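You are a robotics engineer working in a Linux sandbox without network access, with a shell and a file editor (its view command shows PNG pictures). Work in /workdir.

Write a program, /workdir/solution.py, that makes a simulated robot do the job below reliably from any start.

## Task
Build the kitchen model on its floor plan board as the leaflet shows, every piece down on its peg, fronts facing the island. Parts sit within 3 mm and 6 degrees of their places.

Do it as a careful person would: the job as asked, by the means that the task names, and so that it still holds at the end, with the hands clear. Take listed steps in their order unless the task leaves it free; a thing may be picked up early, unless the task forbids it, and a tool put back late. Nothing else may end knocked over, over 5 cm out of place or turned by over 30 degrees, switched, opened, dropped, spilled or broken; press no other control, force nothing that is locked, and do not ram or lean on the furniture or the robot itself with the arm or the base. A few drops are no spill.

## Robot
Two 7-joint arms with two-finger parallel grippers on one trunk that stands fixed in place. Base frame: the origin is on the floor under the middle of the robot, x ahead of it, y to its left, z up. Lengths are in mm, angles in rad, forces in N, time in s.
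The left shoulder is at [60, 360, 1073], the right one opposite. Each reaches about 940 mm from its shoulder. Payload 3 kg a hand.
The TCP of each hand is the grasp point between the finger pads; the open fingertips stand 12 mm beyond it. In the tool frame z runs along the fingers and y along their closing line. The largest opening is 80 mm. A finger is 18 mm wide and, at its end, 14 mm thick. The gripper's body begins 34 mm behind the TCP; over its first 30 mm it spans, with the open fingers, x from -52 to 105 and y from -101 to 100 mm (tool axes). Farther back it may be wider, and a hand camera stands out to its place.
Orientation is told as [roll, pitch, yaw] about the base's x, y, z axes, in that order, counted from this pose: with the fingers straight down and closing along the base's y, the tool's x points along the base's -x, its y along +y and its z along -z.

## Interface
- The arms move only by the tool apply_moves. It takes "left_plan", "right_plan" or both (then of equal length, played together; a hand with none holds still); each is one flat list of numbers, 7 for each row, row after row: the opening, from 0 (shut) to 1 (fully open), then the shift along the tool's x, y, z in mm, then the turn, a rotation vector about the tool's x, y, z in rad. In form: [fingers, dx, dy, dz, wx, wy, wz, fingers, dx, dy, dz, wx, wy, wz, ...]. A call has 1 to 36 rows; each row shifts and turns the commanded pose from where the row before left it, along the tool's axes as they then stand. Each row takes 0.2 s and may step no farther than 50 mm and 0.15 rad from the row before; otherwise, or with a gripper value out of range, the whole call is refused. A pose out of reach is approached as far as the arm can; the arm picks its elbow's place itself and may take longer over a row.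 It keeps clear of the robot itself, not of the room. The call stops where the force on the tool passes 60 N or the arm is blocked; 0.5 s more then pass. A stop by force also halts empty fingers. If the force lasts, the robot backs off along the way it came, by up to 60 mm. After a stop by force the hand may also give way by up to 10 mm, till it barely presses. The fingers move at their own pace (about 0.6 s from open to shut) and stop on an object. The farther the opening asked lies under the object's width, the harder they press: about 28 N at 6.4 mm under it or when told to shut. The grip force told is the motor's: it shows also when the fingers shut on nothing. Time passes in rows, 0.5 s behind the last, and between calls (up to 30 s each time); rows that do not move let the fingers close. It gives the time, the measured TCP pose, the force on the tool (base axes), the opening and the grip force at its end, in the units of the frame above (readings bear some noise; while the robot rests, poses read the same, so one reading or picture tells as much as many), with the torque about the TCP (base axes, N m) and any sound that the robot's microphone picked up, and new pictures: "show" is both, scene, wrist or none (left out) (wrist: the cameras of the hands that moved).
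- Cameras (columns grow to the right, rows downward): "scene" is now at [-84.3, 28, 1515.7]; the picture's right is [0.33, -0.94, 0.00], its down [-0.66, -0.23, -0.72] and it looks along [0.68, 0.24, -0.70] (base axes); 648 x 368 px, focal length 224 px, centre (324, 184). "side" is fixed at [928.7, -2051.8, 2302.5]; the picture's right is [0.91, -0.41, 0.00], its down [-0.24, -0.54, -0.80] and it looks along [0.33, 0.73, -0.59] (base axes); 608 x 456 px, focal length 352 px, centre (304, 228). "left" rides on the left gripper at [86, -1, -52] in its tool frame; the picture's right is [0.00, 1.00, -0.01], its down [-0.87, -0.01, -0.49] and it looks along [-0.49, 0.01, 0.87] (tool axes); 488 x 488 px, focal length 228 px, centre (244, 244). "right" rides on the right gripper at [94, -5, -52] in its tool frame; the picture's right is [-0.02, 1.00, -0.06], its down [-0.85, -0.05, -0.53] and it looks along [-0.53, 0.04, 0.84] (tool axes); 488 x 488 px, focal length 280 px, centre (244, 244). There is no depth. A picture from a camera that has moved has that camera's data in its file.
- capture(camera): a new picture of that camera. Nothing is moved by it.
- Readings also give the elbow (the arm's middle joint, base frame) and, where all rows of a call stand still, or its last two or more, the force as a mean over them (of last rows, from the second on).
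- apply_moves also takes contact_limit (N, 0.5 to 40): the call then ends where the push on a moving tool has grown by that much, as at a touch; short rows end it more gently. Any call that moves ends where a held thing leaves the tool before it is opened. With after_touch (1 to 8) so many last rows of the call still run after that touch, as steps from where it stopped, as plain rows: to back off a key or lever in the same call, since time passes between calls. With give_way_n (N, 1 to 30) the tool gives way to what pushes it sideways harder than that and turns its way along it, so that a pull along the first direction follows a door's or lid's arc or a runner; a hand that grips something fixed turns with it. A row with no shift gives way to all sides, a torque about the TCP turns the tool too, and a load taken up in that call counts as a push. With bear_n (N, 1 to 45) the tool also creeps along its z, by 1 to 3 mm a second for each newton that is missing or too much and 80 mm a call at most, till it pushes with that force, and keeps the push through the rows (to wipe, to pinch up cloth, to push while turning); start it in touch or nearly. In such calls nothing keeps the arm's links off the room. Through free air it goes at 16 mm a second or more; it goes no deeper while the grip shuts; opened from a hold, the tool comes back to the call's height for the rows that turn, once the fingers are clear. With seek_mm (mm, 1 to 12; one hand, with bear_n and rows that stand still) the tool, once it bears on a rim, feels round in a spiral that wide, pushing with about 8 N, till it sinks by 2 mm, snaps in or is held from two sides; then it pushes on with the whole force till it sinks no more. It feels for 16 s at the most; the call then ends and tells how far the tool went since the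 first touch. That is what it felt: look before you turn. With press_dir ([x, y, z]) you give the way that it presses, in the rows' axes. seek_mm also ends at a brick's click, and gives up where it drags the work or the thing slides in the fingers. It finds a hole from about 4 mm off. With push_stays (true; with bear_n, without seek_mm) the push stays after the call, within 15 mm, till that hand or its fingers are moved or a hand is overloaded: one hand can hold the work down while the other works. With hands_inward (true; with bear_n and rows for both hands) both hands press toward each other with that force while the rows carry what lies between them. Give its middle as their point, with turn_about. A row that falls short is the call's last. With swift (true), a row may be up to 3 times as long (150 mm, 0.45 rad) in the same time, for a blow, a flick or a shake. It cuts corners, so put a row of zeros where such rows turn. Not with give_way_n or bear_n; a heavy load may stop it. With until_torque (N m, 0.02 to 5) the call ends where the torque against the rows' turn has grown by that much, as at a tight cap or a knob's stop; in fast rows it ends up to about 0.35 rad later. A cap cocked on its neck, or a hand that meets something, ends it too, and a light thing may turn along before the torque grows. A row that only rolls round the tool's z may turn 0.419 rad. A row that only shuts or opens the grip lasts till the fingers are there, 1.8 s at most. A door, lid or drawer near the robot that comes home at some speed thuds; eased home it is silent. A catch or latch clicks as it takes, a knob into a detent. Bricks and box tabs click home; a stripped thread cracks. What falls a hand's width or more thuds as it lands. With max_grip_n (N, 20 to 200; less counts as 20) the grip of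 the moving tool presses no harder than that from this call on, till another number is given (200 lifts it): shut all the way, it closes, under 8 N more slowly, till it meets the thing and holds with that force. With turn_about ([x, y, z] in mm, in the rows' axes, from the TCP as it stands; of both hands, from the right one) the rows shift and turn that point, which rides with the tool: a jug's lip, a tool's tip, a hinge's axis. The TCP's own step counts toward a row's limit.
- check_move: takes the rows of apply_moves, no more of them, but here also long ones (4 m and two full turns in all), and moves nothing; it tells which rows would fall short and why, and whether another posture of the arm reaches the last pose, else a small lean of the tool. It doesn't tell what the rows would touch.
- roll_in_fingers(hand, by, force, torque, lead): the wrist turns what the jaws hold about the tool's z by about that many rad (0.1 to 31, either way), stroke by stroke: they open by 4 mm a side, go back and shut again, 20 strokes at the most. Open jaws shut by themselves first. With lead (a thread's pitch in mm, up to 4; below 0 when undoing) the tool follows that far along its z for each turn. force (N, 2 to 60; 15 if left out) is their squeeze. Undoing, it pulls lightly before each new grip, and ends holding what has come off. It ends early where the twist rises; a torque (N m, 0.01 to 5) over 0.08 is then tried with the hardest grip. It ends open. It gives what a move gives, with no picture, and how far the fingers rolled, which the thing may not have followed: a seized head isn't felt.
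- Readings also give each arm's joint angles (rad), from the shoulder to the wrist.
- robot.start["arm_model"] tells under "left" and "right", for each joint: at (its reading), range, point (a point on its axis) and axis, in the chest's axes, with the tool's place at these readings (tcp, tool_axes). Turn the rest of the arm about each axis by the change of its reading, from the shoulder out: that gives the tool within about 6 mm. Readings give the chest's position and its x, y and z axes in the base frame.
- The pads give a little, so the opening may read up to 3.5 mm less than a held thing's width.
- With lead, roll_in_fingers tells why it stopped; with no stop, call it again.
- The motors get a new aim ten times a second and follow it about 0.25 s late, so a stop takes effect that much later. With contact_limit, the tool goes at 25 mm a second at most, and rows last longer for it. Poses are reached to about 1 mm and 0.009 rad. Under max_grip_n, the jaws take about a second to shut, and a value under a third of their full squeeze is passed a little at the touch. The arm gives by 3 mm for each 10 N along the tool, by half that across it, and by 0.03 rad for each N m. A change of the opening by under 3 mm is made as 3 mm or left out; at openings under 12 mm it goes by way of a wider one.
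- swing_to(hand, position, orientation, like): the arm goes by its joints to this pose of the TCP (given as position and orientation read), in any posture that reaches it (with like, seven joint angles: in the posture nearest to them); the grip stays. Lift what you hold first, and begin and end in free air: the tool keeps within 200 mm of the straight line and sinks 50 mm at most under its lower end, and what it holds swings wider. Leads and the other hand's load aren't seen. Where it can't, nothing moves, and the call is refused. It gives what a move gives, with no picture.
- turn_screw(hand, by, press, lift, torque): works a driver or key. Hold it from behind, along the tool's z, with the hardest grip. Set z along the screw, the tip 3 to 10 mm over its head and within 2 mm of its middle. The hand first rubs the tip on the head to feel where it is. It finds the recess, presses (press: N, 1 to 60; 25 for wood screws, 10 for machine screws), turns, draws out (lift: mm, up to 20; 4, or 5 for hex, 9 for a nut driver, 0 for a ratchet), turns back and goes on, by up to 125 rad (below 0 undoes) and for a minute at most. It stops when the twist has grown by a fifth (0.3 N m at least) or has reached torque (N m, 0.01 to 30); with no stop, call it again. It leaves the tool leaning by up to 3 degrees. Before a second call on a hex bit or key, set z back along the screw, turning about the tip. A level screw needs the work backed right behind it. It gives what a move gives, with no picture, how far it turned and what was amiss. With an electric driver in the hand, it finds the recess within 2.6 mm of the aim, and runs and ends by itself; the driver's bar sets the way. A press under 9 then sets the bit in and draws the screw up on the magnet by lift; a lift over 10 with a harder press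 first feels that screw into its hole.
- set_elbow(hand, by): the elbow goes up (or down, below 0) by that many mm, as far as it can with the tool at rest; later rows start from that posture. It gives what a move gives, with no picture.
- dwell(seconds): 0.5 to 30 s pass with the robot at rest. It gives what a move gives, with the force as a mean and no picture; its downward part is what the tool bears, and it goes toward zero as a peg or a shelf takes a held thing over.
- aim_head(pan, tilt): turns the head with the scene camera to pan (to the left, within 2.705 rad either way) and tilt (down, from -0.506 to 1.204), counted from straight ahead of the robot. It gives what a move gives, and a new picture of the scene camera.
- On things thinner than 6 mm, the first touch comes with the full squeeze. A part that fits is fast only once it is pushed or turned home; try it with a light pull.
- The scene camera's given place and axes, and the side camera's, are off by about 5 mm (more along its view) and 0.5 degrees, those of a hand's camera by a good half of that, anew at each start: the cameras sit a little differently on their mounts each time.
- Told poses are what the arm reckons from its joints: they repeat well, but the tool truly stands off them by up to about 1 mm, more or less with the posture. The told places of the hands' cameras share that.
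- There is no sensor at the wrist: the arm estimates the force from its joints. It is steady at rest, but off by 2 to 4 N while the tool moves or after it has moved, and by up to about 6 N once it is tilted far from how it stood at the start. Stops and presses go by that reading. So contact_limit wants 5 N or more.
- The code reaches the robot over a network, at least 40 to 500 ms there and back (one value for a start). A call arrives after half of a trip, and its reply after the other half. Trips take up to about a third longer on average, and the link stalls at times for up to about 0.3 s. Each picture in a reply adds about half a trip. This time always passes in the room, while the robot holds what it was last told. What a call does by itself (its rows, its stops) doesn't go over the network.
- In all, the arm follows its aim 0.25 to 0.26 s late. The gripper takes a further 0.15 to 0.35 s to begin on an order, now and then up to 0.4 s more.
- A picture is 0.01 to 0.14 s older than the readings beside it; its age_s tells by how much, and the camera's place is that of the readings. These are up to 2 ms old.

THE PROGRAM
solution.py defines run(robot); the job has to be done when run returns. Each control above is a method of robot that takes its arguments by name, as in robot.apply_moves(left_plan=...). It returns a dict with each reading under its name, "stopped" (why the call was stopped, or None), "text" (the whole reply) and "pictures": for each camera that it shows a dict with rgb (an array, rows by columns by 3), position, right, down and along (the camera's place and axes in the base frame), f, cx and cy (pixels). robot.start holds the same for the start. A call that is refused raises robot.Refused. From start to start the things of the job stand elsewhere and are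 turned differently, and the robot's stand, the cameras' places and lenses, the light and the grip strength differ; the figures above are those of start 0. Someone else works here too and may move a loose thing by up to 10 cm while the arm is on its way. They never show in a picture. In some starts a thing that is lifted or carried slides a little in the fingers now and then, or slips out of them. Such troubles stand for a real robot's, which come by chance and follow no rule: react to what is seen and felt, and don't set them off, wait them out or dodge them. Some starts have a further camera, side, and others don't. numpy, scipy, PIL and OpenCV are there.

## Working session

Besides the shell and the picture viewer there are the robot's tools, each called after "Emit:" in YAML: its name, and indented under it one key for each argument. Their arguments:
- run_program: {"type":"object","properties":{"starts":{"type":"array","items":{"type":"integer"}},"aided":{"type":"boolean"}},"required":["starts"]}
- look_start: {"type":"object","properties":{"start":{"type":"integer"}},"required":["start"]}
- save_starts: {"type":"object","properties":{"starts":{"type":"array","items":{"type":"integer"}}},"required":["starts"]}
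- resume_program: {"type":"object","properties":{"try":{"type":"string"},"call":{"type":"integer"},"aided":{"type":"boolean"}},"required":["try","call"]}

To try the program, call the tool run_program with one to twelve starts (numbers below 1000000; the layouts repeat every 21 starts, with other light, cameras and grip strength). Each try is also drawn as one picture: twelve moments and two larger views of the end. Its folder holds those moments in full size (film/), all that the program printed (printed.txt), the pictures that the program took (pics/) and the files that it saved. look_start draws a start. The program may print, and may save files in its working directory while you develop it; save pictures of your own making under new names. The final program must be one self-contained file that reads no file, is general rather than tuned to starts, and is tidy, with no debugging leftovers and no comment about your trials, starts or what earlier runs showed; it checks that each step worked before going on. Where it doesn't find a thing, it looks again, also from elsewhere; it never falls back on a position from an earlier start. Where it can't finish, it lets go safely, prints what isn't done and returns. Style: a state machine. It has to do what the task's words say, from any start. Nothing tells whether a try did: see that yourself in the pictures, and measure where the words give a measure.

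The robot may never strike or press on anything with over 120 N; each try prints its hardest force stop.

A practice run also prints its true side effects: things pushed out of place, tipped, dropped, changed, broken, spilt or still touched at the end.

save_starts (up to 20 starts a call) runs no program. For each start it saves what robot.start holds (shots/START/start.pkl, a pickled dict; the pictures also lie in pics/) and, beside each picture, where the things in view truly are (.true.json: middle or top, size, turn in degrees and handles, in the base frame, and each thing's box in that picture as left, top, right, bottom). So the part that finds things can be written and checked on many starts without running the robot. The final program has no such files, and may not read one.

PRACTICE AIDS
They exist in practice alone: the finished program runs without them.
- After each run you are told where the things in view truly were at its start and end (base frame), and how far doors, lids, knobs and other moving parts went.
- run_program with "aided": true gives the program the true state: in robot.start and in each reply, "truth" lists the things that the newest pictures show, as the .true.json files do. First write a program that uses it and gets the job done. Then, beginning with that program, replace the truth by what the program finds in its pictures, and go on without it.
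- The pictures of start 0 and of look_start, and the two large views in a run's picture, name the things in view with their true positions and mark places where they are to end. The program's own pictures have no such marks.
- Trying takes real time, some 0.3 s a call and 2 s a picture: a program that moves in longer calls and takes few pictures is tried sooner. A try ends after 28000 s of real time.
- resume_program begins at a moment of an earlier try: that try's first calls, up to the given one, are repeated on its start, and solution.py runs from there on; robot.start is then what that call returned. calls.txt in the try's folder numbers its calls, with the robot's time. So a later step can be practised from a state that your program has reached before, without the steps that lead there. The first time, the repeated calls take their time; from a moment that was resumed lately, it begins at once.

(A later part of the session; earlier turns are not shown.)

```bash
cd /workdir/dev; cat src/50_grips.py
```

```text
# ---------------------------------------------------------------- grips

PAD = np.array([[x, z] for x in np.linspace(-8.5, 8.5, 18) for z in np.linspace(-5.5, 11.5, 18)])
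FLIP = pose(R=rot_z(np.pi))
FINGER_PLAY = 7.0       # how much wider than a piece the fingers open at least


def grip_zones(name):
    """Pairs of opposite faces to hold a piece by: closing axis, span of the part between them, and a cost."""
    if name in CABINETS:
        half, height = CABINETS[name][0] / 2, CABINETS[name][1]
        return [(axis, (-half, half, -DEPTH / 2, DEPTH / 2, 0, height), 0) for axis in range(3)]
    if name in STOOLS:
        return [(0, (-10, 10, -12, 12, 24, 44), 0), (0, (-9.5, 9.5, -9.5, 9.5, -9, 11), 2)]
    return {"wall": [(1, (-49, 49, -22, 8, 68, TALL), 0), (1, (-49, 49, -8, 8, 0, 64), 0.3),
                     (2, (-49, 49, -22, -8, 68, TALL), 1)],
            "island": [(1, (-38, 38, -22, 22, 0, 43), 0), (0, (27.5, 38, -11, 11, 36.5, 43), 1),
                       (2, (-38, 38, -22, 22, 0, 43), 1)],
            "slab": [(0, (-17.5, 17.5, 8.5, 20.5, 10.5, 15), 0.5), (1, (-9, 9, 8.5, 20.5, 10.5, 15), 1),
                     (1, (-9, 9, -28.5, 28.5, 1, 12), 0), (2, (-26, 26, -9, 6, 0, 10.5), 1)],
            "rest": [(1, (-52, 52, -26, 26, 0, 12), 0)],
            "hob": [(axis, (-25, 25, -12, 12, 0, 9), 0) for axis in range(3)],
            "bowl": [(0, (-9, 9, -11, 11, 1, 21), 0), (0, (-9, 9, -11, 11, -6, 14), 1)]}[name]


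def turned_zones(name):
    """Each grip zone with its turn about the upright. At a pinch, a cabinet can be held across its corners."""
    zones = [(zone, np.eye(4)) for zone in grip_zones(name)]
    if name in CABINETS:
        width, height = CABINETS[name][:2]
        half = np.hypot(width, DEPTH) / 2
        zones += [((0, (-half, half, -9, 9, height - 24, height), 5), pose(R=rot_z(np.arctan2(side * DEPTH, width))))
                  for side in (-1, 1)]
    return zones


def zone_grips(axis, span):
    """Tool poses in the piece's frame that put the pads on a zone, and the share of the pad that bears."""
    plane = [i for i in range(3) if i != axis]
    low, high = span[plane].T
    spots = [[(a + b) / 2] + [end + way * inset for inset in (8, 20) if b - a > 2 * inset + 9
                              for end, way in ((a, 1), (b, -1))] for a, b in zip(low, high)]
    for angle, spot in itertools.product(np.radians(np.arange(0, 360, 15)), itertools.product(*spots)):
        along = np.zeros(3)
        along[plane] = np.cos(angle), np.sin(angle)
        R = np.array([np.cross(np.eye(3)[axis], along), np.eye(3)[axis], along]).T
        sideways, ahead = R[plane, 0], R[plane, 2]
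        beyond = 8.5 * np.abs(ahead) + 9 * np.abs(sideways) + 1 - np.where(ahead > 0, high - spot, spot - low)
        tcp = span.mean(1)
        tcp[plane] = spot - 3.5 * ahead - np.sign(ahead) * np.maximum(beyond, 0) * (
            np.abs(ahead) > np.where(high - low > (high - low).min(), 0.75, 0.45))
        pad = tcp[plane] + PAD @ [sideways, ahead]
        yield pose(tcp, R), np.all((pad > low) & (pad < high), 1).mean()


def hand_costs(arm, tools, gap, obstacles, floor):
    """How awkward each tool pose is for the arm; infinite where the hand has no room."""
    body, obstacles = arm.body(gap), obstacles + arm.other_arm.grown(10)
    hands = body.at_each(tools)
    gaps = hands.gaps(obstacles, 14.0).min(1, initial=14.0).reshape(-1, len(body))
    heights = (hands.centres[:, 2] - hands.extents()[:, 2] - floor).reshape(-1, len(body))
    fingers, rest = gaps[:, :4].min(1), np.minimum(gaps, heights)[:, 4:].min(1)
    rest = np.minimum(rest, arm.wrist_boxes(tools).gaps(obstacles, 14.0).min(1, initial=14.0))
    span = arm.span(tools)
    costs = (2.0 * np.arccos(np.clip(-tools[:, 2, 2], -1, 1)) + np.interp(fingers, (1, 2.5, 8), (3, 1.1, 0))
             + (14 - rest) / 8 + 0.12 * arm.twist(tools) ** 2 + ramp(np.minimum(span - SPAN[0], SPAN[1] - span), 20, 0))
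    clear = (fingers > 0.8) & (rest > 3.5) & (heights.min(1) > 0.5)
    return np.where(clear & (tools[:, 2, 2] < -0.25) & arm.reaches(tools), costs, np.inf)


class Grips:
    """The ways to hold one piece."""

    def __init__(self, name, shape, scale):
        self.shape, self.in_row = shape, name in CABINETS
        turns, scale = (turns_alike(name), scale) if name in ORDER else (1, 1)
        self.alike = np.array([pose(R=rot_z(2 * np.pi * i / turns)) for i in range(turns)])
        rows = []
        for (axis, span, cost), turn in turned_zones(name):
            span = np.reshape(span, (3, 2)) * scale
            width = np.ptp(span[axis])
            if width < FULL_GAP - 12:
                poses, bearing = map(np.array, zip(*zone_grips(axis, span)))
                rows += [(turn @ T @ flip, width, cost + 1.5 * (1 - share / bearing.max())) for flip in (np.eye(4), FLIP)
                         for T, share in zip(poses, bearing) if share > 0.25 * bearing.max()]
        self.poses, self.widths, self.costs = map(np.array, zip(*rows))
        self.by_corners = np.abs(self.poses[:, :3, 1]).max(1) < 0.99
        self.fitting = {}

    def fit(self, arm, down):
        """Which grips leave the hand clear of the piece itself, also as it leaves it against the way down."""
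        key = arm.hand, *np.round(down * 2)
        if key not in self.fitting:
            boxes = Boxes.union(self.shape.boxes.at(pose(depth * unit(key[1:]))) for depth in (0, 20, 45))
            fits = np.zeros(len(self.poses), bool)
            for width in set(self.widths):
                pick, body = self.widths == width, arm.body(width + 6)
                gaps = body.at_each(self.poses[pick]).gaps(boxes, 4.0).min(1).reshape(-1, len(body))
                fits[pick] = (gaps[:, :4].min(1) > 0.3) & (gaps[:, 4:].min(1) > 3)
            self.fitting[key] = fits
        return self.fitting[key]

    def pad_room(self, tools, width, obstacles):
        """How far the shut pads stay from pinching the neighbours in a row of cabinets too."""
        gaps = hand_boxes(width - 4)[:2].at_each(tools).gaps(obstacles if self.in_row else Boxes(), 4.0)
        return gaps.min(1, initial=4.0).reshape(-1, 2).min(1)

    def rate(self, arm, places, obstacles, floor, among=True):
        """The cost of each grip (infinite where the arm can't) and its tool pose, for the piece at each place.

        The places differ only by a turn about the upright.
        """
        tools = np.asarray(places)[:, None, None] @ (self.alike[:, None] @ self.poses)
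        fits = np.array([self.fit(arm, -T[2, :3]) for T in places[0] @ self.alike])
        usable = fits & among & (tools[..., 2, 2] < -0.45) & (np.abs(tools[..., 2, 1]) < 0.72)
        usable[usable] = arm.reaches(tools[usable]) & arm.reaches(shifted(tools[usable], 50 * UP))
        costs = np.full(usable.shape, np.inf)
        middle = apply(places[0], self.shape.middle)
        for width in set(self.widths[usable.any((0, 1))]):
            pick = usable & (self.widths == width)
            chosen = tools[pick]
            lever = np.sum(np.cross(middle - chosen[:, :3, 3], UP) * chosen[:, :3, 1], 1)
            blind = obstacles.hide(middle + 5 * UP, (chosen @ arm.lens)[:, :3, 3])
            costs[pick] = (hand_costs(arm, chosen, width + FINGER_PLAY, obstacles, floor) + np.abs(lever) / 15 + 1.5 * blind
                           + np.interp(self.pad_room(chosen, width, obstacles), (0.2, 3), (3, 0), np.inf))
        best = np.arange(len(places))[:, None], costs.argmin(1), np.arange(len(self.poses))
        return costs[best] + self.costs, tools[best]

    def rate_tilted(self, arm, T, tilt, obstacles, floor):
        """The same for a hand that leans sideways and tips the piece towards itself.

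        It also gives the share of the tilt that the closing fingers bring about before the hand moves.
        """
        tools = T @ self.poses
        costs, shares = np.full(len(tools), np.inf), np.zeros(len(tools))
        for i in np.flatnonzero(self.fit(arm, -T[2, :3]) & (tools[:, 2, 2] < -0.6) & (np.abs(tools[:, 2, 1]) < 0.1)):
            tools[i] = self.tipped(T, tilt * np.cross(tools[i, :3, 1], UP)) @ self.poses[i]
            last = hand_costs(arm, tools[i:i + 1], self.widths[i] + FINGER_PLAY, obstacles, floor)[0]
            for share in (0, 0.14 / abs(tilt)) if np.isfinite(last) else ():
                entry, gap = self.tilting(T, self.poses[i], tools[i], self.widths[i], share)[0]
                cost = max(last, hand_costs(arm, entry[None], gap, obstacles, floor)[0]) + share
                if (cost < costs[i] and self.far_edge(T, entry)[2] < 6
                        and arm.body(gap).at(entry).gap(self.shape.boxes.at(T), 5) > 2.5):
                    costs[i], shares[i] = cost, share
        return costs + self.costs + 1 + 5 * abs(tilt), tools, shares

    def tilting(self, T, grip, tool, width, first):
        """The tool poses and openings that tip a piece into a grip. They leave it no room to fall."""
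        turn = rotvec((tool @ inv(T @ grip))[:3, :3])
        edge, stroke = self.far_edge(T, tool), []
        for share in np.linspace(first, 1, 4):
            skew = (1 - share) * np.linalg.norm(turn)
            now, last = (apply(inv(tool) @ self.tipped(T, part * turn) @ inv(T) @ tool, edge) for part in (share, 1))
            gap = width / np.cos(skew) + (12 - last[2]) * np.tan(skew) + 4
            stroke.append((tool @ pose(now - (last[0], np.sign(edge[1]) * gap / 2, last[2])), gap))
        entry = stroke[0][0]
        return [(entry, min(2 * abs(self.far_edge(T, entry)[1]) + 8, FULL_GAP))] + stroke

    def tipped(self, T, turn):
        turned = nudged(T, np.concatenate([np.zeros(3), turn]))
        return shifted(turned, (self.lowest(T) - self.lowest(turned)) * UP)

    def far_edge(self, T, tool):
        """The point of the piece that lies farthest towards the upper finger, in the tool frame."""
        return max(apply(inv(tool) @ T, self.shape.hull), key=lambda point: point[1] * tool[2, 1])

    def lowest(self, T):
        return apply(T, self.shape.hull)[:, 2].min()


def pressing_tools(point, finger):
    """Tool poses that put the tip of an open finger (-1 or 1), or both tips shut (0), on a point."""
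    return np.array([pose(point, rot_z(heading) @ rot([0, lean, 0]) @ FINGERS_DOWN)
                     @ pose((9 * np.sign(lean), -finger * (FULL_GAP / 2 + 6), -12))
                     for heading in np.radians(np.arange(0, 360, 15)) for lean in (0.3, 0, -0.3, -0.6, -0.9, -1.15)])


# ---------------------------------------------------------------- a wall on its face
# It is wider than the hand opens. Two fingertips on its back slide it round until one side faces the room's wall.
# Then the hand leans over, pushes it against that backstop, and wedges its lower finger under the other side,
# where the cupboards hold the plate off the table. That side rises until it stands between the fingers.

SCOOP = (   # the wall's rise and the hand's lean (degrees), how far the finger reaches under it, and the opening
    (0, 41.5, -9, FULL_GAP), (0, 41.5, 5, FULL_GAP), (4, 44, 8, FULL_GAP), (10, 46, 11, FULL_GAP),
    (17, 48, 14, FULL_GAP), (24, 48, 17, FULL_GAP), (42, 48, 19, 16))
SHOVE_HEIGHT = 10.0     # of the finger above the table, to push the wall by its side
SLIDE_GAP = 62.0
SLOPE = 0.2             # of a wall that lies on its foot and its cupboards


def face_down(T):
    return T[2, 1] > 0.85


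def lying(ahead, slope=0.0):
    """The orientation of a wall on its face whose head points that way."""
    along = np.cos(slope) * unit(ahead * [1, 1, 0]) + np.sin(slope) * UP
    across = unit(np.cross(UP, along))
    return np.column_stack([across, np.cross(along, across), along])


def sliding_holds(scale):
    """Tool poses, in the wall's frame, that have both fingertips on its back and one of them over the cupboards."""
    for heading, lean in itertools.product(np.radians(np.arange(0, 360, 30)), (0, -0.33, 0.33, -0.65, 0.65)):
        R = rot([0, heading, 0]) @ rot([np.pi / 2, 0, 0]) @ rot([0, lean, 0])
        across, along = (SLIDE_GAP / 2 + 7) * np.abs(R[[0, 2], 1])
        for x in (0, -26, 26) if across < 1 else (0,):
            spot = (x * scale, 8 * scale, min(TALL * scale - 9 - along, 92 * scale))
            yield pose(spot, R) @ pose((9 * np.sign(lean), 0, -12))


def scooping(T, scale, floor, inward, finger):
    """The tool poses and openings that raise a side of the wall with one finger, and the wall's poses on the way."""
    edge = scale * np.array([-49.0 * np.sign(T[:3, 0] @ inward), -8, 64])
    hinge = apply(T, edge) * [1, 1, 0] + 98 * scale * inward + floor * UP
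    stroke, poses = [], []
    for rise, lean, bite, gap in SCOOP:
        rise, lean = np.radians([rise, lean])
        back = 30 * scale * np.sin(rise)
        dip = (WALL_GAP - back) * np.tan(rise)
        wall = pose(hinge - back * inward - dip * UP, rot(rise * np.cross(UP, inward))) @ shifted(T, -hinge)
        normal = np.cos(lean) * inward + np.sin(lean) * UP
        normal = unit(normal - (normal @ wall[:3, 2] + 0.08 * (rise < 0.2)) * wall[:3, 2])
        across = unit(np.cross(UP, normal))
        R = np.column_stack([finger * across, finger * normal, np.cross(across, normal)])
        tool = pose(apply(wall, edge), R) @ pose((-8.5 * np.sign(R[:, 0] @ wall[:3, 2]), finger * gap / 2, bite - 12))
        lack = floor - hand_boxes(gap)[:2].at(tool).bottom()
        stroke.append((shifted(tool, (max(lack, 0) if rise else lack) * UP), gap))
        poses.append(wall)
    return stroke, np.array(poses)
```

```bash
cd /workdir/dev; cat src/65_plan.py
```

```text
# ---------------------------------------------------------------- planning

STOP_COST, BLOCKER_COST = 4.0, 6.0      # of setting a piece down on the way, and of moving another one aside
RULED_OUT = 30.0


class State(enum.Enum):
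    OVERVIEW = enum.auto()      # find the table and the board
    CALIBRATE = enum.auto()     # measure the board and the hands' cameras
    SEARCH = enum.auto()        # look for what is missing or in doubt
    CHOOSE = enum.auto()        # plan the next move
    REACH = enum.auto()         # go above the piece and see that all is in place
    SLIDE = enum.auto()         # draw a wall that lies on its face to where it can be taken
    SHOVE = enum.auto()         # push that wall against the room's wall
    SCOOP = enum.auto()         # take it up by one side
    GRASP = enum.auto()         # take the piece and lift it
    CARRY = enum.auto()         # bring it above its seat or a free place
    SEAT = enum.auto()          # lower it on its peg
    SET_DOWN = enum.auto()      # lower it on a free place
    RELEASE = enum.auto()       # let go and see how it stands
    RECOVER = enum.auto()       # free the hand after a trouble
    INSPECT = enum.auto()       # look the whole model over
    FINISH = enum.auto()        # take the hands away and report


@dataclasses.dataclass
class Move:
    """One pick and place or, without a grip, a push."""

    action: State               # what the hand does once it has reached the piece
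    name: str
    arm: Arm
    stroke: list                # tool poses and openings, from where the fingers go down to where they shut
    width: float = 0.0
    grip: np.ndarray = None     # the tool pose in the piece's frame
    target: np.ndarray = None   # where the piece is set down, if not on its seat
    turn: np.ndarray = None     # how it is turned on its seat, if it fits in several ways
    settles: bool = False       # whether it may tip or roll when it is let go

    entry = property(lambda self: self.stroke[0][0])
    opening = property(lambda self: self.stroke[0][1])
    tools = property(lambda self: [tool for tool, _ in self.stroke])
    tool = property(lambda self: self.stroke[-1][0])


class Planner:
    """Finds the next move for a piece. Its lists of grips hold the left arm's, then the right arm's."""

    def __init__(self, scene, arms):
        self.scene, self.arms = scene, arms
        self.grips = {name: Grips(name, scene.kit[name], scene.scale) for name in PIECES}
        self.setbacks = []      # hands and tool poses that didn't work out, each with a cost
        self.shut_in = None     # the piece for whose sake seated ones are being taken off

    def rate(self, name, places, obstacles, among=True):
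        among = np.split(np.broadcast_to(among, 2 * len(self.grips[name].poses)), 2)
        rated = [self.grips[name].rate(arm, places, obstacles, self.scene.floor, pick)
                 for arm, pick in zip(self.arms, among)]
        return (np.hstack([costs + self.reluctance(arm, tools) for arm, (costs, tools) in zip(self.arms, rated)]),
                np.hstack([tools for _, tools in rated]))

    def reluctance(self, arm, tools):
        """What earlier setbacks add to the cost of the tool poses; too many rule them out."""
        total = sum((cost * ramp(np.linalg.norm((tools - tool) * [90, 90, 90, 1], axis=(-2, -1)), 40, 10)
                     for hand, tool, cost in self.setbacks if hand == arm.hand), np.zeros(tools.shape[:-2]))
        return np.where(total > 16, np.inf, total)

    def fixtures(self, name):
        """What will be in the way for certain when it is the piece's turn."""
        scene = self.scene
        return scene.things(name, *scene.loose()) + Boxes.union(
            scene.boxes(other, scene.seat(other)) for other in earlier(name) if other not in scene.seated)

    def picks(self, name, obstacles, tilting):
        """The cost of each grip where the piece is now, its tool pose and, if tilted, the fingers' share of the tilt."""
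        T, grips = self.scene.poses[name], self.grips[name]
        costs, tools = (rows[0] for rows in self.rate(name, [T], obstacles))
        shares = np.zeros(len(costs))
        for tilt in (-0.2, 0.2, -0.35, 0.35, -0.52, 0.52) if tilting else ():
            rated = [grips.rate_tilted(arm, T, tilt, obstacles, self.scene.floor) for arm in self.arms]
            tilted, ends, firsts = map(np.concatenate, zip(*rated))
            tilted += np.concatenate([self.reluctance(arm, part[1]) for arm, part in zip(self.arms, rated)])
            better = tilted < costs
            costs[better], tools[better], shares[better] = tilted[better], ends[better], firsts[better]
        return costs, tools, shares

    def hindrance(self, name, points):
        """How much the piece, left at each point, would be in the way of those that come before it."""
        scene, total = self.scene, np.zeros(len(points))
        for other in earlier(name):
            if other in scene.loose():
                for T in (scene.poses[other], scene.seat(other)):
                    higher = scene.floor + scene.kit[name].size[2] > scene.boxes(other, T).top() + 20
                    total += ramp(np.linalg.norm(points[:, :2] - T[:2, 3], axis=1), 165 if higher else 80, 60)
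        return 2 * total

    def spots(self, name, count, staying):
        """Free points of the table or the board to set a piece down on, and a cost for each."""
        scene, shape = self.scene, self.scene.kit[name]
        radius = np.linalg.norm(shape.size[:2]) / 2
        half = np.array(TABLE_SIZE) / 2 - radius - 20
        points = apply(scene.table, level_grid(-half, half, 15, 0)).reshape(-1, 3)
        points[:, 2] = scene.floor_at(points)
        rim = np.abs((np.abs(apply(inv(scene.board), points)[:, :2]) - scene.kit["board"].size[:2] / 2).max(1))
        things = scene.screens(name) + scene.boxes("board")[1:] + ROOM.at(scene.table)
        room = np.minimum(things.distances(points + 4 * UP), rim + 4) - radius
        heads = things.distances(points + (shape.size[2] + 36) * UP)
        tools = np.array([pose(point + shape.size[2] * UP, FINGERS_DOWN) for point in points])
        reach = sum(ramp(arm.span(tools), SPAN[1] + 60, SPAN[1] - 10) for arm in self.arms)
        detour = sum(np.linalg.norm(points - T[:3, 3], axis=1) for T in (scene.poses[name], scene.seat(name)))
        edge = ramp((np.abs(apply(inv(scene.table), points)[:, :2]) - half).max(1), -60, 0)
        costs = ramp(room, 35, 8) + edge + detour / 500 + staying * self.hindrance(name, points)
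        order = np.where((room > 8) & (reach > 0), costs + 2 * ramp(heads, 120, 40) - reach, np.inf)
        for _ in range(count):
            i = order.argmin()
            if np.isfinite(order[i]):
                yield points[i], costs[i]
            order[np.linalg.norm(points - points[i], axis=1) < 65] = np.inf

    def places(self, name, turns, count, avoid=None):
        """For each free point and each way to rest there: the piece's poses, turned all round, and their cost."""
        scene, shape = self.scene, self.scene.kit[name]
        others = scene.screens(name) + scene.boxes("board")[1:] + (avoid or Boxes()).grown(8)
        for (point, cost), R in itertools.product(self.spots(name, count, avoid is not None), turns):
            alike = turns_alike(name) if abs(R[2, 2]) > 0.99 else 1
            turned = [shape.resting(rot_z(yaw) @ R, point) for yaw in np.arange(0, 6.2 / alike, np.pi / 6)]
            nearby = others + scene.boxes("board")[:int(point[2] < scene.floor + 1)]
            turned = [T for T in turned if shape.boxes.at(T).gap(nearby, 10) > 8]
            if turned:
                yield turned, cost + STOP_COST

    def stops(self, name, count, among, avoid, lying_too=False):
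        """Places to set a piece down at, the cost of each, and the cost of each grip there."""
        places, costs, rows = [], [], [np.zeros((0, 2 * len(self.grips[name].poses)))]
        for turned, cost in self.places(name, standing_turns(name)[:None if lying_too else 1], count, avoid):
            places, costs = places + turned, costs + [cost] * len(turned)
            rows.append(self.rate(name, turned, self.scene.things(name), among)[0])
        return places, np.array(costs), np.concatenate(rows)

    def route(self, name, picks, seats, avoid):
        """The first move of the cheapest way to the seat or, with boxes to avoid, to a place clear of them."""
        costs, tools, shares = picks
        to_go, targets = np.where(avoid is None, seats, np.inf), [None] * len(seats)
        handy = cheapest(costs) | cheapest(seats)
        for count, among in ((14, handy), (5, True)):
            if (costs + to_go).min() < (7 if among is handy else np.inf):
                break
            places, extras, table = self.stops(name, count, among, avoid, among is True and not upright(self.scene.poses[name]))
            if not places:
                continue
            later = np.minimum((table + seats).min(1), table.min(1) + 2 * STOP_COST + 2)
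            values = extras + np.where(avoid is None, np.inf, later)
            for _ in range(3):
                values = np.minimum(values, (table + to_go).min(1) + extras)
                options = table + values[:, None]
                for i in np.flatnonzero(options.min(0) < to_go):
                    to_go[i], targets[i] = options[:, i].min(), places[options[:, i].argmin()]
        i = (costs + to_go).argmin()
        log("route", name, costs[i], to_go[i])  #DEV
        return self.move(name, i, tools[i], shares[i], targets[i]) if np.isfinite(costs[i] + to_go[i]) else None

    def move(self, name, i, tool, share, target):
        """The move with the grip of that number."""
        scene, grips = self.scene, self.grips[name]
        side, number = divmod(i, len(grips.poses))
        arm, width = self.arms[side], grips.widths[number]
        grip = min(grips.alike @ grips.poses[number], key=lambda grip: apart(scene.poses[name] @ grip, tool)[1])
        place = scene.seat(name) if target is None else target
        end = self.rate(name, [place], scene.things(name), np.arange(2 * len(grips.poses)) == i)[1][0, i] @ inv(grip)
        tilt = apart(scene.poses[name] @ grip, tool)[1]
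        stroke = (grips.tilting(scene.poses[name], grip, tool, width, share) if tilt > 0.1
                  else [(tool, self.opening(name, arm, tool, width))])
        log("move", name, arm.hand, "tool", tool[:3, 3], tool[:3, 2], width, stroke[0][1], "grip", grip[:3, 3], "to", end[:3, 3], target is None, tilt)  #DEV
        return Move(State.GRASP, name, arm, stroke, width, grip, None if target is None else end, inv(place) @ end)

    def opening(self, name, arm, tool, width):
        """How far the fingers have room to open round a piece."""
        gaps = np.minimum(FULL_GAP, width + FINGER_PLAY + np.arange(11))
        rooms = np.array([arm.body(gap)[:4].at(tool).gap(self.scene.things(name)) for gap in gaps])
        return gaps[np.minimum.accumulate(rooms > np.minimum(rooms[0] - 0.3, (gaps - width) / 2))].max()

    def has_room(self, move, tool):
        hand = move.arm.body(move.width + FINGER_PLAY - 2).at(tool) + move.arm.wrist_boxes(tool[None])
        things = self.scene.things(move.name)
        return (hand.gap(things) > -0.5 and move.arm.reaches(tool, -3)
                and self.grips[move.name].pad_room(tool[None], move.width, things)[0] > -0.5)

    def approach(self, name, T, load):
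        """The level shift that keeps a load best off its neighbours at a place, and the rise that takes it above them."""
        others = self.scene.screens(name)
        shifts = [np.zeros(3), *lifted(circle(6, sides=8), 0) @ self.scene.board[:3, :3].T]
        aside = max(shifts, key=lambda shift: load.at(pose(shift + 14 * UP)).gap(others, 7))
        near = self.scene.boxes(name, T).gaps(others, 25).min(0) < 22
        return aside, others[near].top() + 12 - self.scene.boxes(name, T).bottom() if near.any() else 0

    def way_in(self, move):
        """The journey of the empty hand to above the piece."""
        body = move.arm.body(move.opening)
        above = move.arm.within_reach(shifted(move.entry, max(self.scene.rise_to_clear(body.at(move.entry)), 40) * UP))
        return Journey(above, body, self.scene.things() + self.scene.top(), (*move.arm.sweep(above, move.entry), *move.tools),
                       self.scene.headroom())

    def goal(self, move, held):
        """The tool pose that has the held piece at its target."""
        return (self.scene.seat(move.name) @ move.turn if move.target is None else move.target) @ inv(held)

    def load(self, move, held):
        """The hand with the held piece, in the tool frame."""
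        return move.arm.body(move.width) + self.scene.boxes(move.name, held)

    def sag(self, move, held, tool):
        """How far the held piece could slide down in the fingers at that tool pose."""
        return sag_of(self.scene.kit[move.name], held, -tool[2, :3])

    def lift(self, move, held, tool):
        return move.arm.within_reach(shifted(tool, (self.sag(move, held, tool) + 14) * UP))

    def way_over(self, move, held, high):
        """The journey of the held piece to just above its peg, or so high that it clears all even if it slides."""
        scene, goal, load = self.scene, self.goal(move, held), self.load(move, held)
        aside, rise = self.approach(move.name, goal @ held, load.at(goal))
        height = peg_height(move.name) * scene.scale + 6
        if high:
            sag = self.sag(move, held, goal)
            height = max(rise, height) + max(sag, 12)
            load += scene.boxes(move.name, shifted(held, -sag * goal[2, :3])).grown(-3)
        hover = move.arm.within_reach(shifted(goal, aside + height * UP))
        return Journey(hover, load, scene.things(move.name) + scene.top(), (goal,))

    def feasible(self, move):
        """Rehearses a move; what the arm can't do is noted as a setback."""
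        arm, joints = move.arm, move.arm.joints
        journeys = [(arm.aim, self.way_in(move))]
        if move.action is State.GRASP:
            held = inv(move.grip)
            journeys.append((self.lift(move, held, move.tool), self.way_over(move, held, True)))
        for start, journey in journeys:
            joints = arm.rehearse(joints, start, journey)
            if joints is None:
                log("infeasible", six(journey.beyond[-1]))  #DEV
                self.setbacks += [(arm.hand, journey.beyond[-1], RULED_OUT), (arm.hand, move.tool, 2.0)]
                return False
        return True

    def forget_rehearsals(self):
        """What an arm couldn't do from one posture it may do from another."""
        self.setbacks = [setback for setback in self.setbacks if setback[2] < RULED_OUT]

    def is_shut_in(self, name):
        """Whether it is the seated pieces that keep the hands from a piece."""
        bare, built = (self.picks(name, self.scene.things(*gone), False)[0].min() for gone in (ORDER, self.scene.loose()))
< truncated lines 254-295 >
...ss < 2 else tilt < 1.7
            if steady and move.arm.body(move.width)[4:].at(T @ move.grip).bottom() > 1:
                options += [(cost + 15 * tilt, move, T)] * bool(np.isfinite(cost))
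        points, things = [point for point, _ in self.spots(name, 5, False)], scene.things(name)
        for _, move, T in sorted(options, key=lambda option: option[0])[:300]:
            rise = max(0, 1 - move.arm.body(move.width).at(T @ move.grip).bottom())
            places = np.array([pose(point + rise * UP, rot_z(yaw)) @ T for point in points for yaw in np.arange(12) * np.pi / 6])
            costs = (hand_costs(move.arm, places @ move.grip, move.width + FINGER_PLAY, things, scene.floor)
                     + self.reluctance(move.arm, places @ move.grip))
            costs[shape.boxes.at_each(places).gaps(things, 9).reshape(len(places), -1).min(1) < 8] = np.inf
            if rise < 6 and np.isfinite(costs).any():
                if T[2, 2] < 0.7:
                    costs[np.isfinite(costs)] += self.prospects(name, places[np.isfinite(costs)])
                log("move", name, move.arm.hand, "tool", move.tool[:3, 3], move.tool[:3, 2], move.width, move.opening, "salvage", _, six(places[costs.argmin()]), np.degrees(np.arccos(min(1, T[2, 2]))))  #DEV
                return dataclasses.replace(move, target=places[costs.argmin()], settles=True)
        return None

    def hand_room(self, arm, stroke):
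        return Boxes.union(arm.body(gap).at(tool) + arm.wrist_boxes(tool[None]) for tool, gap in stroke)

    def scoop(self, T, finger):
        """The move that scoops the wall up where it lies against the room's wall, and the wall's poses on the way."""
        scene = self.scene
        stroke, poses = scooping(T, scene.scale, scene.floor, scene.table[:3, 1], finger)
        return Move(State.SCOOP, "wall", self.arms[0], stroke, 16 * scene.scale, inv(poses[-1]) @ stroke[-1][0]), poses

    def shoves(self, T, margin=0):
        """The moves that push the wall from that pose to be scooped up, each with its cost and the room that it needs."""
        scene, shape, arm, options = self.scene, self.scene.kit["wall"], self.arms[0], []
        way, distance = scene.table[:3, 1], scene.to_backstop(shape.boxes.at(T))
        obstacles = (scene.screens(*scene.loose()) + scene.boxes("board") + ROOM[1:].at(scene.table)).grown(margin)
        for finger in (-1, 1) if abs(T[:3, 0] @ way) > np.cos(0.16) and distance < 125 else ():
            scoop, poses = self.scoop(scene.berth(apply(T, shape.middle) + distance * way, T[:3, 2]), finger)
            lead = np.min(apply(T, shape.hull) @ way) - np.min(apply(poses[0], shape.hull) @ way) - 3
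            stroke = [(shifted(scoop.entry, ahead * way + SHOVE_HEIGHT * UP), FULL_GAP) for ahead in np.linspace(lead, 20, 5)]
            cost = max(hand_costs(arm, tool[None], gap, obstacles, scene.floor - 3)[0] for tool, gap in stroke + scoop.stroke)
            move, room = Move(State.SHOVE, "wall", arm, stroke), shape.boxes.at_each(np.array([T, *poses]))
            move.note = "scoop", finger, round(distance), round(arm.span(scoop.tool))  #DEV
            if room.gap(obstacles) > 1:
                options.append((cost + distance / 60 + self.reluctance(arm, move.tool) + self.reluctance(arm, scoop.tool),
                                move, room + self.hand_room(arm, stroke + scoop.stroke)))
        return [option for option in options if np.isfinite(option[0])]

    def berths(self, margin):
        """Level poses of the wall from which it can be shoved and scooped up, with the cost and the room of that."""
        scene = self.scene
        for x, distance, head in itertools.product(range(-210, 241, 30), (45, 70, 100), (-1, 1)):
            point = apply(scene.table, (x, BACKSTOP - distance - scene.kit["wall"].size[0] / 2, 0))
            level, resting = (scene.berth(point, head * scene.table[:3, 0], slope) for slope in (0, SLOPE))
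            for cost, _, room in sorted(self.shoves(resting, margin), key=lambda option: option[0])[:1]:
                yield level, cost, room

    def slide_ways(self, start, goal):
        """The best ways for the wall from start to goal, each with its cost. Its cupboards would drag its rest along."""
        scene, shape = self.scene, self.scene.kit["wall"]
        ways, middle = [], pose(shape.middle)
        for aside in lifted(np.vstack([(0, 0), circle(50, sides=12), circle(100, sides=12)]), 0):
            corners = np.array([start, shifted(start, aside), goal]) @ middle
            ways.append([between(a, b, share) for a, b, count in zip(corners, corners[1:], (4, 9))
                         for share in np.linspace(0, 1, count)])
        steps = np.linalg.norm(np.gradient(np.array(ways)[..., :3, 3], axis=1), axis=2)
        ways = np.array(ways) @ inv(middle)
        swept = shape.boxes.at_each(ways.reshape(-1, 4, 4))
        rest, others = (swept.gaps(boxes, 8).min(1, initial=8).reshape(*steps.shape, -1) for boxes in (
            scene.pieces(*ORDER), scene.things("rest", *scene.loose())))
        costs = np.sum(steps * (1 + (8 - rest) @ [0.5, 1.5]), 1) / 200
        costs[others.min((1, 2)) < min(others[0, 0].min() - 1, 4)] = np.inf
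        return [(ways[i], costs[i]) for i in np.argsort(costs)[:3] if np.isfinite(costs[i])]

    def slides(self, T, obstacles):
        """The moves that slide the wall to where it can be scooped up, each with its cost and the room that it needs."""
        scene, shape, arm, options = self.scene, self.scene.kit["wall"], self.arms[0], []
        under = scene.middle("wall") * [1, 1, 0] + scene.floor * UP
        start = shape.resting(lying(T[:3, 2]), under)
        holds = np.array(list(sliding_holds(scene.scale)))
        holds = holds[np.argsort(hand_costs(arm, start @ holds, SLIDE_GAP, obstacles, scene.floor))[:36]]
        tips = np.array([apply(start @ hold, [(0, y, 12) for y in (-38, 38)]) for hold in holds])
        on_rest = ramp(scene.pieces(*ORDER).distances(tips.reshape(-1, 3)), 60, 15).reshape(-1, 2).max(1)
        for goal, later, room in list(self.berths(12)) or self.berths(0):
            for way, cost in self.slide_ways(start, goal):
                tools = way @ holds[:, None]
                usable = arm.reaches(tools).all(1) & (np.abs(np.diff(arm.lean_and_heading(tools)[1])).max(1) < 1)
                if usable.any():
                    tools = tools[usable]
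                    costs = hand_costs(arm, tools.reshape(-1, 4, 4), SLIDE_GAP, obstacles, scene.floor).reshape(len(tools), -1)
                    costs = costs.max(1) + 3 * on_rest[usable] + self.reluctance(arm, tools[:, -1])
                    move = Move(State.SLIDE, "wall", arm, [(tool, SLIDE_GAP) for tool in tools[costs.argmin()]])
                    move.note = "slide", round(later, 1), round(cost, 1), costs.min().round(1); move.way = way  #DEV
                    options.append((later + cost + costs.min(), move,
                                    room + shape.boxes.at_each(way) + self.hand_room(arm, move.stroke)))
        return [option for option in options if np.isfinite(option[0])]

    def draws(self, name):
        """The moves that draw a piece by a fingertip to where it can be taken, each with its cost and the room it needs."""
        scene, T, boxes, ways, options = self.scene, self.scene.poses[name], self.scene.boxes(name), [], []
        fixed, highest = scene.things(*scene.loose()), np.argmax(boxes.centres[:, 2] + boxes.extents()[:, 2])
        for shift in lifted(np.vstack([circle(length, sides=16) for length in (35, 75, 130)]), 0) @ scene.board[:3, :3].T:
            way = np.array([pose(share * shift) for share in np.linspace(0, 1, 6)])
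            ends = np.array([scene.middle(name), scene.middle(name) + shift])
            if (boxes.grown(-2).at_each(way).gap(fixed, 1) >= min(boxes.grown(-2).gap(fixed), 0.5)
                    and not np.ptp(scene.floor_at(ends)) and scene.top(200).grown(-25).distances(ends[1:] + 25 * UP) == 0):
                ways.append((way, self.rate(name, [way[-1] @ T], fixed)[0].min() + np.linalg.norm(shift) / 100))
        for arm, finger in itertools.product(self.arms, (0, -1, 1)):
            gap, tools = FULL_GAP * abs(finger), pressing_tools((*boxes.centres[highest, :2], boxes.top()), finger)
            tools = tools[np.isfinite(hand_costs(arm, tools, gap, fixed + boxes.at(pose(-2 * UP)), scene.floor))]
            for way, later in ways if len(tools) else ():
                strokes = way @ tools[:, None]
                costs = hand_costs(arm, strokes.reshape(-1, 4, 4), gap, fixed, scene.floor).reshape(len(tools), -1).max(1)
                costs += later + self.reluctance(arm, strokes[:, -1])
                move = Move(State.SLIDE, name, arm, [(tool, gap) for tool in strokes[costs.argmin()]])
                move.note = "draw", finger, way[-1][:2, 3], round(later, 1), move.tool[:3, 2]; move.way = way @ T  #DEV
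                options.append((costs.min(), move, boxes.at_each(way) + self.hand_room(arm, move.stroke)))
        return [option for option in options if np.isfinite(option[0])]

    def first_free(self, options, waiting):
        """The best of some pushes, or the move that clears the room for it."""
        options = [(cost, move, self.touching(room, move.name), room) for cost, move, room in options]
        for _, move, names, room in sorted(options, key=lambda option: option[0] + len(option[2]))[:6]:
            log("tipping", _, move.note, names)  #DEV
            move = self.clearing([(names, room)], waiting) if names else move
            if move:
                return move
        return None

    def put_back(self):
        """The move that returns the wall's rest to its place, if it has been dragged along."""
        now, place = self.scene.poses.get("rest"), self.scene.rest_place
        if now is None or place is None:
            return None
        place = min(place, place @ FLIP, key=lambda T: apart(now, T)[1])
        distance, angle = apart(now, place)
        log("rest off", distance, angle)  #DEV
        (picks, tools), (ends, _) = (self.rate("rest", [T], self.scene.things("rest")) for T in (now, place))
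        if (distance < 30 and angle < 0.3) or not np.isfinite(picks + ends).any():
            return None
        i = (picks + ends).argmin()
        return self.move("rest", i, tools[0, i], 0, place)

    def blockers(self, name, costs, tools):
        """For the grips that the fewest loose pieces stand in the way of: those pieces and the room the hand needs."""
        grips, options = self.grips[name], {}
        for i in np.argsort(costs)[:min(150, np.isfinite(costs).sum())]:
            side, grip = divmod(i, len(grips.poses))
            arm = self.arms[side]
            hand = arm.body(grips.widths[grip] + FINGER_PLAY).at(tools[i]) + arm.wrist_boxes(tools[i:i + 1])
            names = self.touching(hand, name)
            options.setdefault(names, (costs[i] + BLOCKER_COST * (len(names) + ("wall" in names)), names, hand))
        return [option[1:] for option in sorted(options.values(), key=lambda option: option[0])[:4]]

    def touching(self, boxes, name):
        return tuple(other for other in self.scene.loose() if other != name and self.scene.boxes(other).gap(boxes, 6) < 4)

    def clearing(self, options, waiting):
        """A move that takes a piece out of the room that a hand needs."""
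        for names, room in options if len(waiting) < 4 else ():
            for name in names if not set(names) & set(waiting) else ():
                move = self.plan(name, room, waiting)
                if move:
                    return move
        return None

    def plan(self, name, avoid=None, waiting=()):
        """The next move towards seating a piece or, with boxes to avoid, towards leaving it clear of them."""
        scene, waiting = self.scene, (*waiting, name)
        things, fixed = scene.things(name), scene.things(name, *scene.loose())
        seats = self.rate(name, [scene.seat(name)], things if avoid is None else self.fixtures(name))[0][0]
        seats += 3 * STOP_COST * np.tile(self.grips[name].by_corners, 2)
        if avoid is None:
            room = scene.boxes(name, scene.seat(name))
            if self.touching(room, name):
                return self.clearing([(self.touching(room, name), room)], waiting)
            if not np.isfinite(seats).any():
                costs, tools = self.rate(name, [scene.seat(name)], fixed)
                return self.clearing(self.blockers(name, costs[0], tools[0]), waiting)
        if name == "wall" and face_down(scene.poses[name]):
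            return self.first_free(self.shoves(scene.poses[name]) or self.slides(scene.poses[name], fixed), waiting)
        for tilting in (False, True):
            picks = self.picks(name, things, tilting)
            move = np.isfinite(picks[0]).any() and self.route(name, picks, seats, avoid)
            move = move or self.clearing(self.blockers(name, *self.picks(name, fixed, tilting)[:2]), waiting)
            if move:
                return move
        return avoid is None and (self.salvage(name) or self.first_free(self.draws(name), waiting))

    def dig_out(self, name):
        """The move that takes a shut-in piece into the open or, till that can be done, the last seated piece off its peg."""
        scene = self.scene
        around = scene.boxes("board")[:1].grown(40) + scene.boxes(name).grown(110)
        return (self.plan(name, around) or self.salvage(name) or self.first_free(self.draws(name), (name,))
                or scene.seated and self.plan(max(scene.seated, key=ORDER.index), around, (name,)))

    def proposal(self, via_table):
        """Frees what the next piece would shut in, then goes on with that piece, if wanted by way of a free place."""
        scene, name = self.scene, self.scene.next_piece()
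        if self.shut_in in scene.loose():
            return self.dig_out(self.shut_in)
        fixed = scene.things(*scene.loose())
        built = fixed + scene.boxes(name, scene.seat(name))
        for other in scene.loose():
            if other != name and np.linalg.norm(scene.middle(other) - scene.seat(name)[:3, 3]) < 350:
                before, after = (self.picks(other, things, False)[0].min() for things in (fixed, built))
                move = after > max(before + 1, 5) and self.plan(other, scene.boxes(other).grown(30))
                if move:
                    return move
        via_table &= upright(scene.poses[name])
        return via_table and self.plan(name, scene.boxes(name).grown(30)) or self.plan(name)

    def next_move(self, via_table=False):
        for _ in range(24):
            move = self.proposal(via_table)
            if not move or self.feasible(move):
                return move
        return None


def cheapest(costs, count=16):
    """Marks each arm's cheapest grips."""
    return np.concatenate([part <= np.sort(part)[count] for part in np.split(costs, 2)]) & np.isfinite(costs)
```

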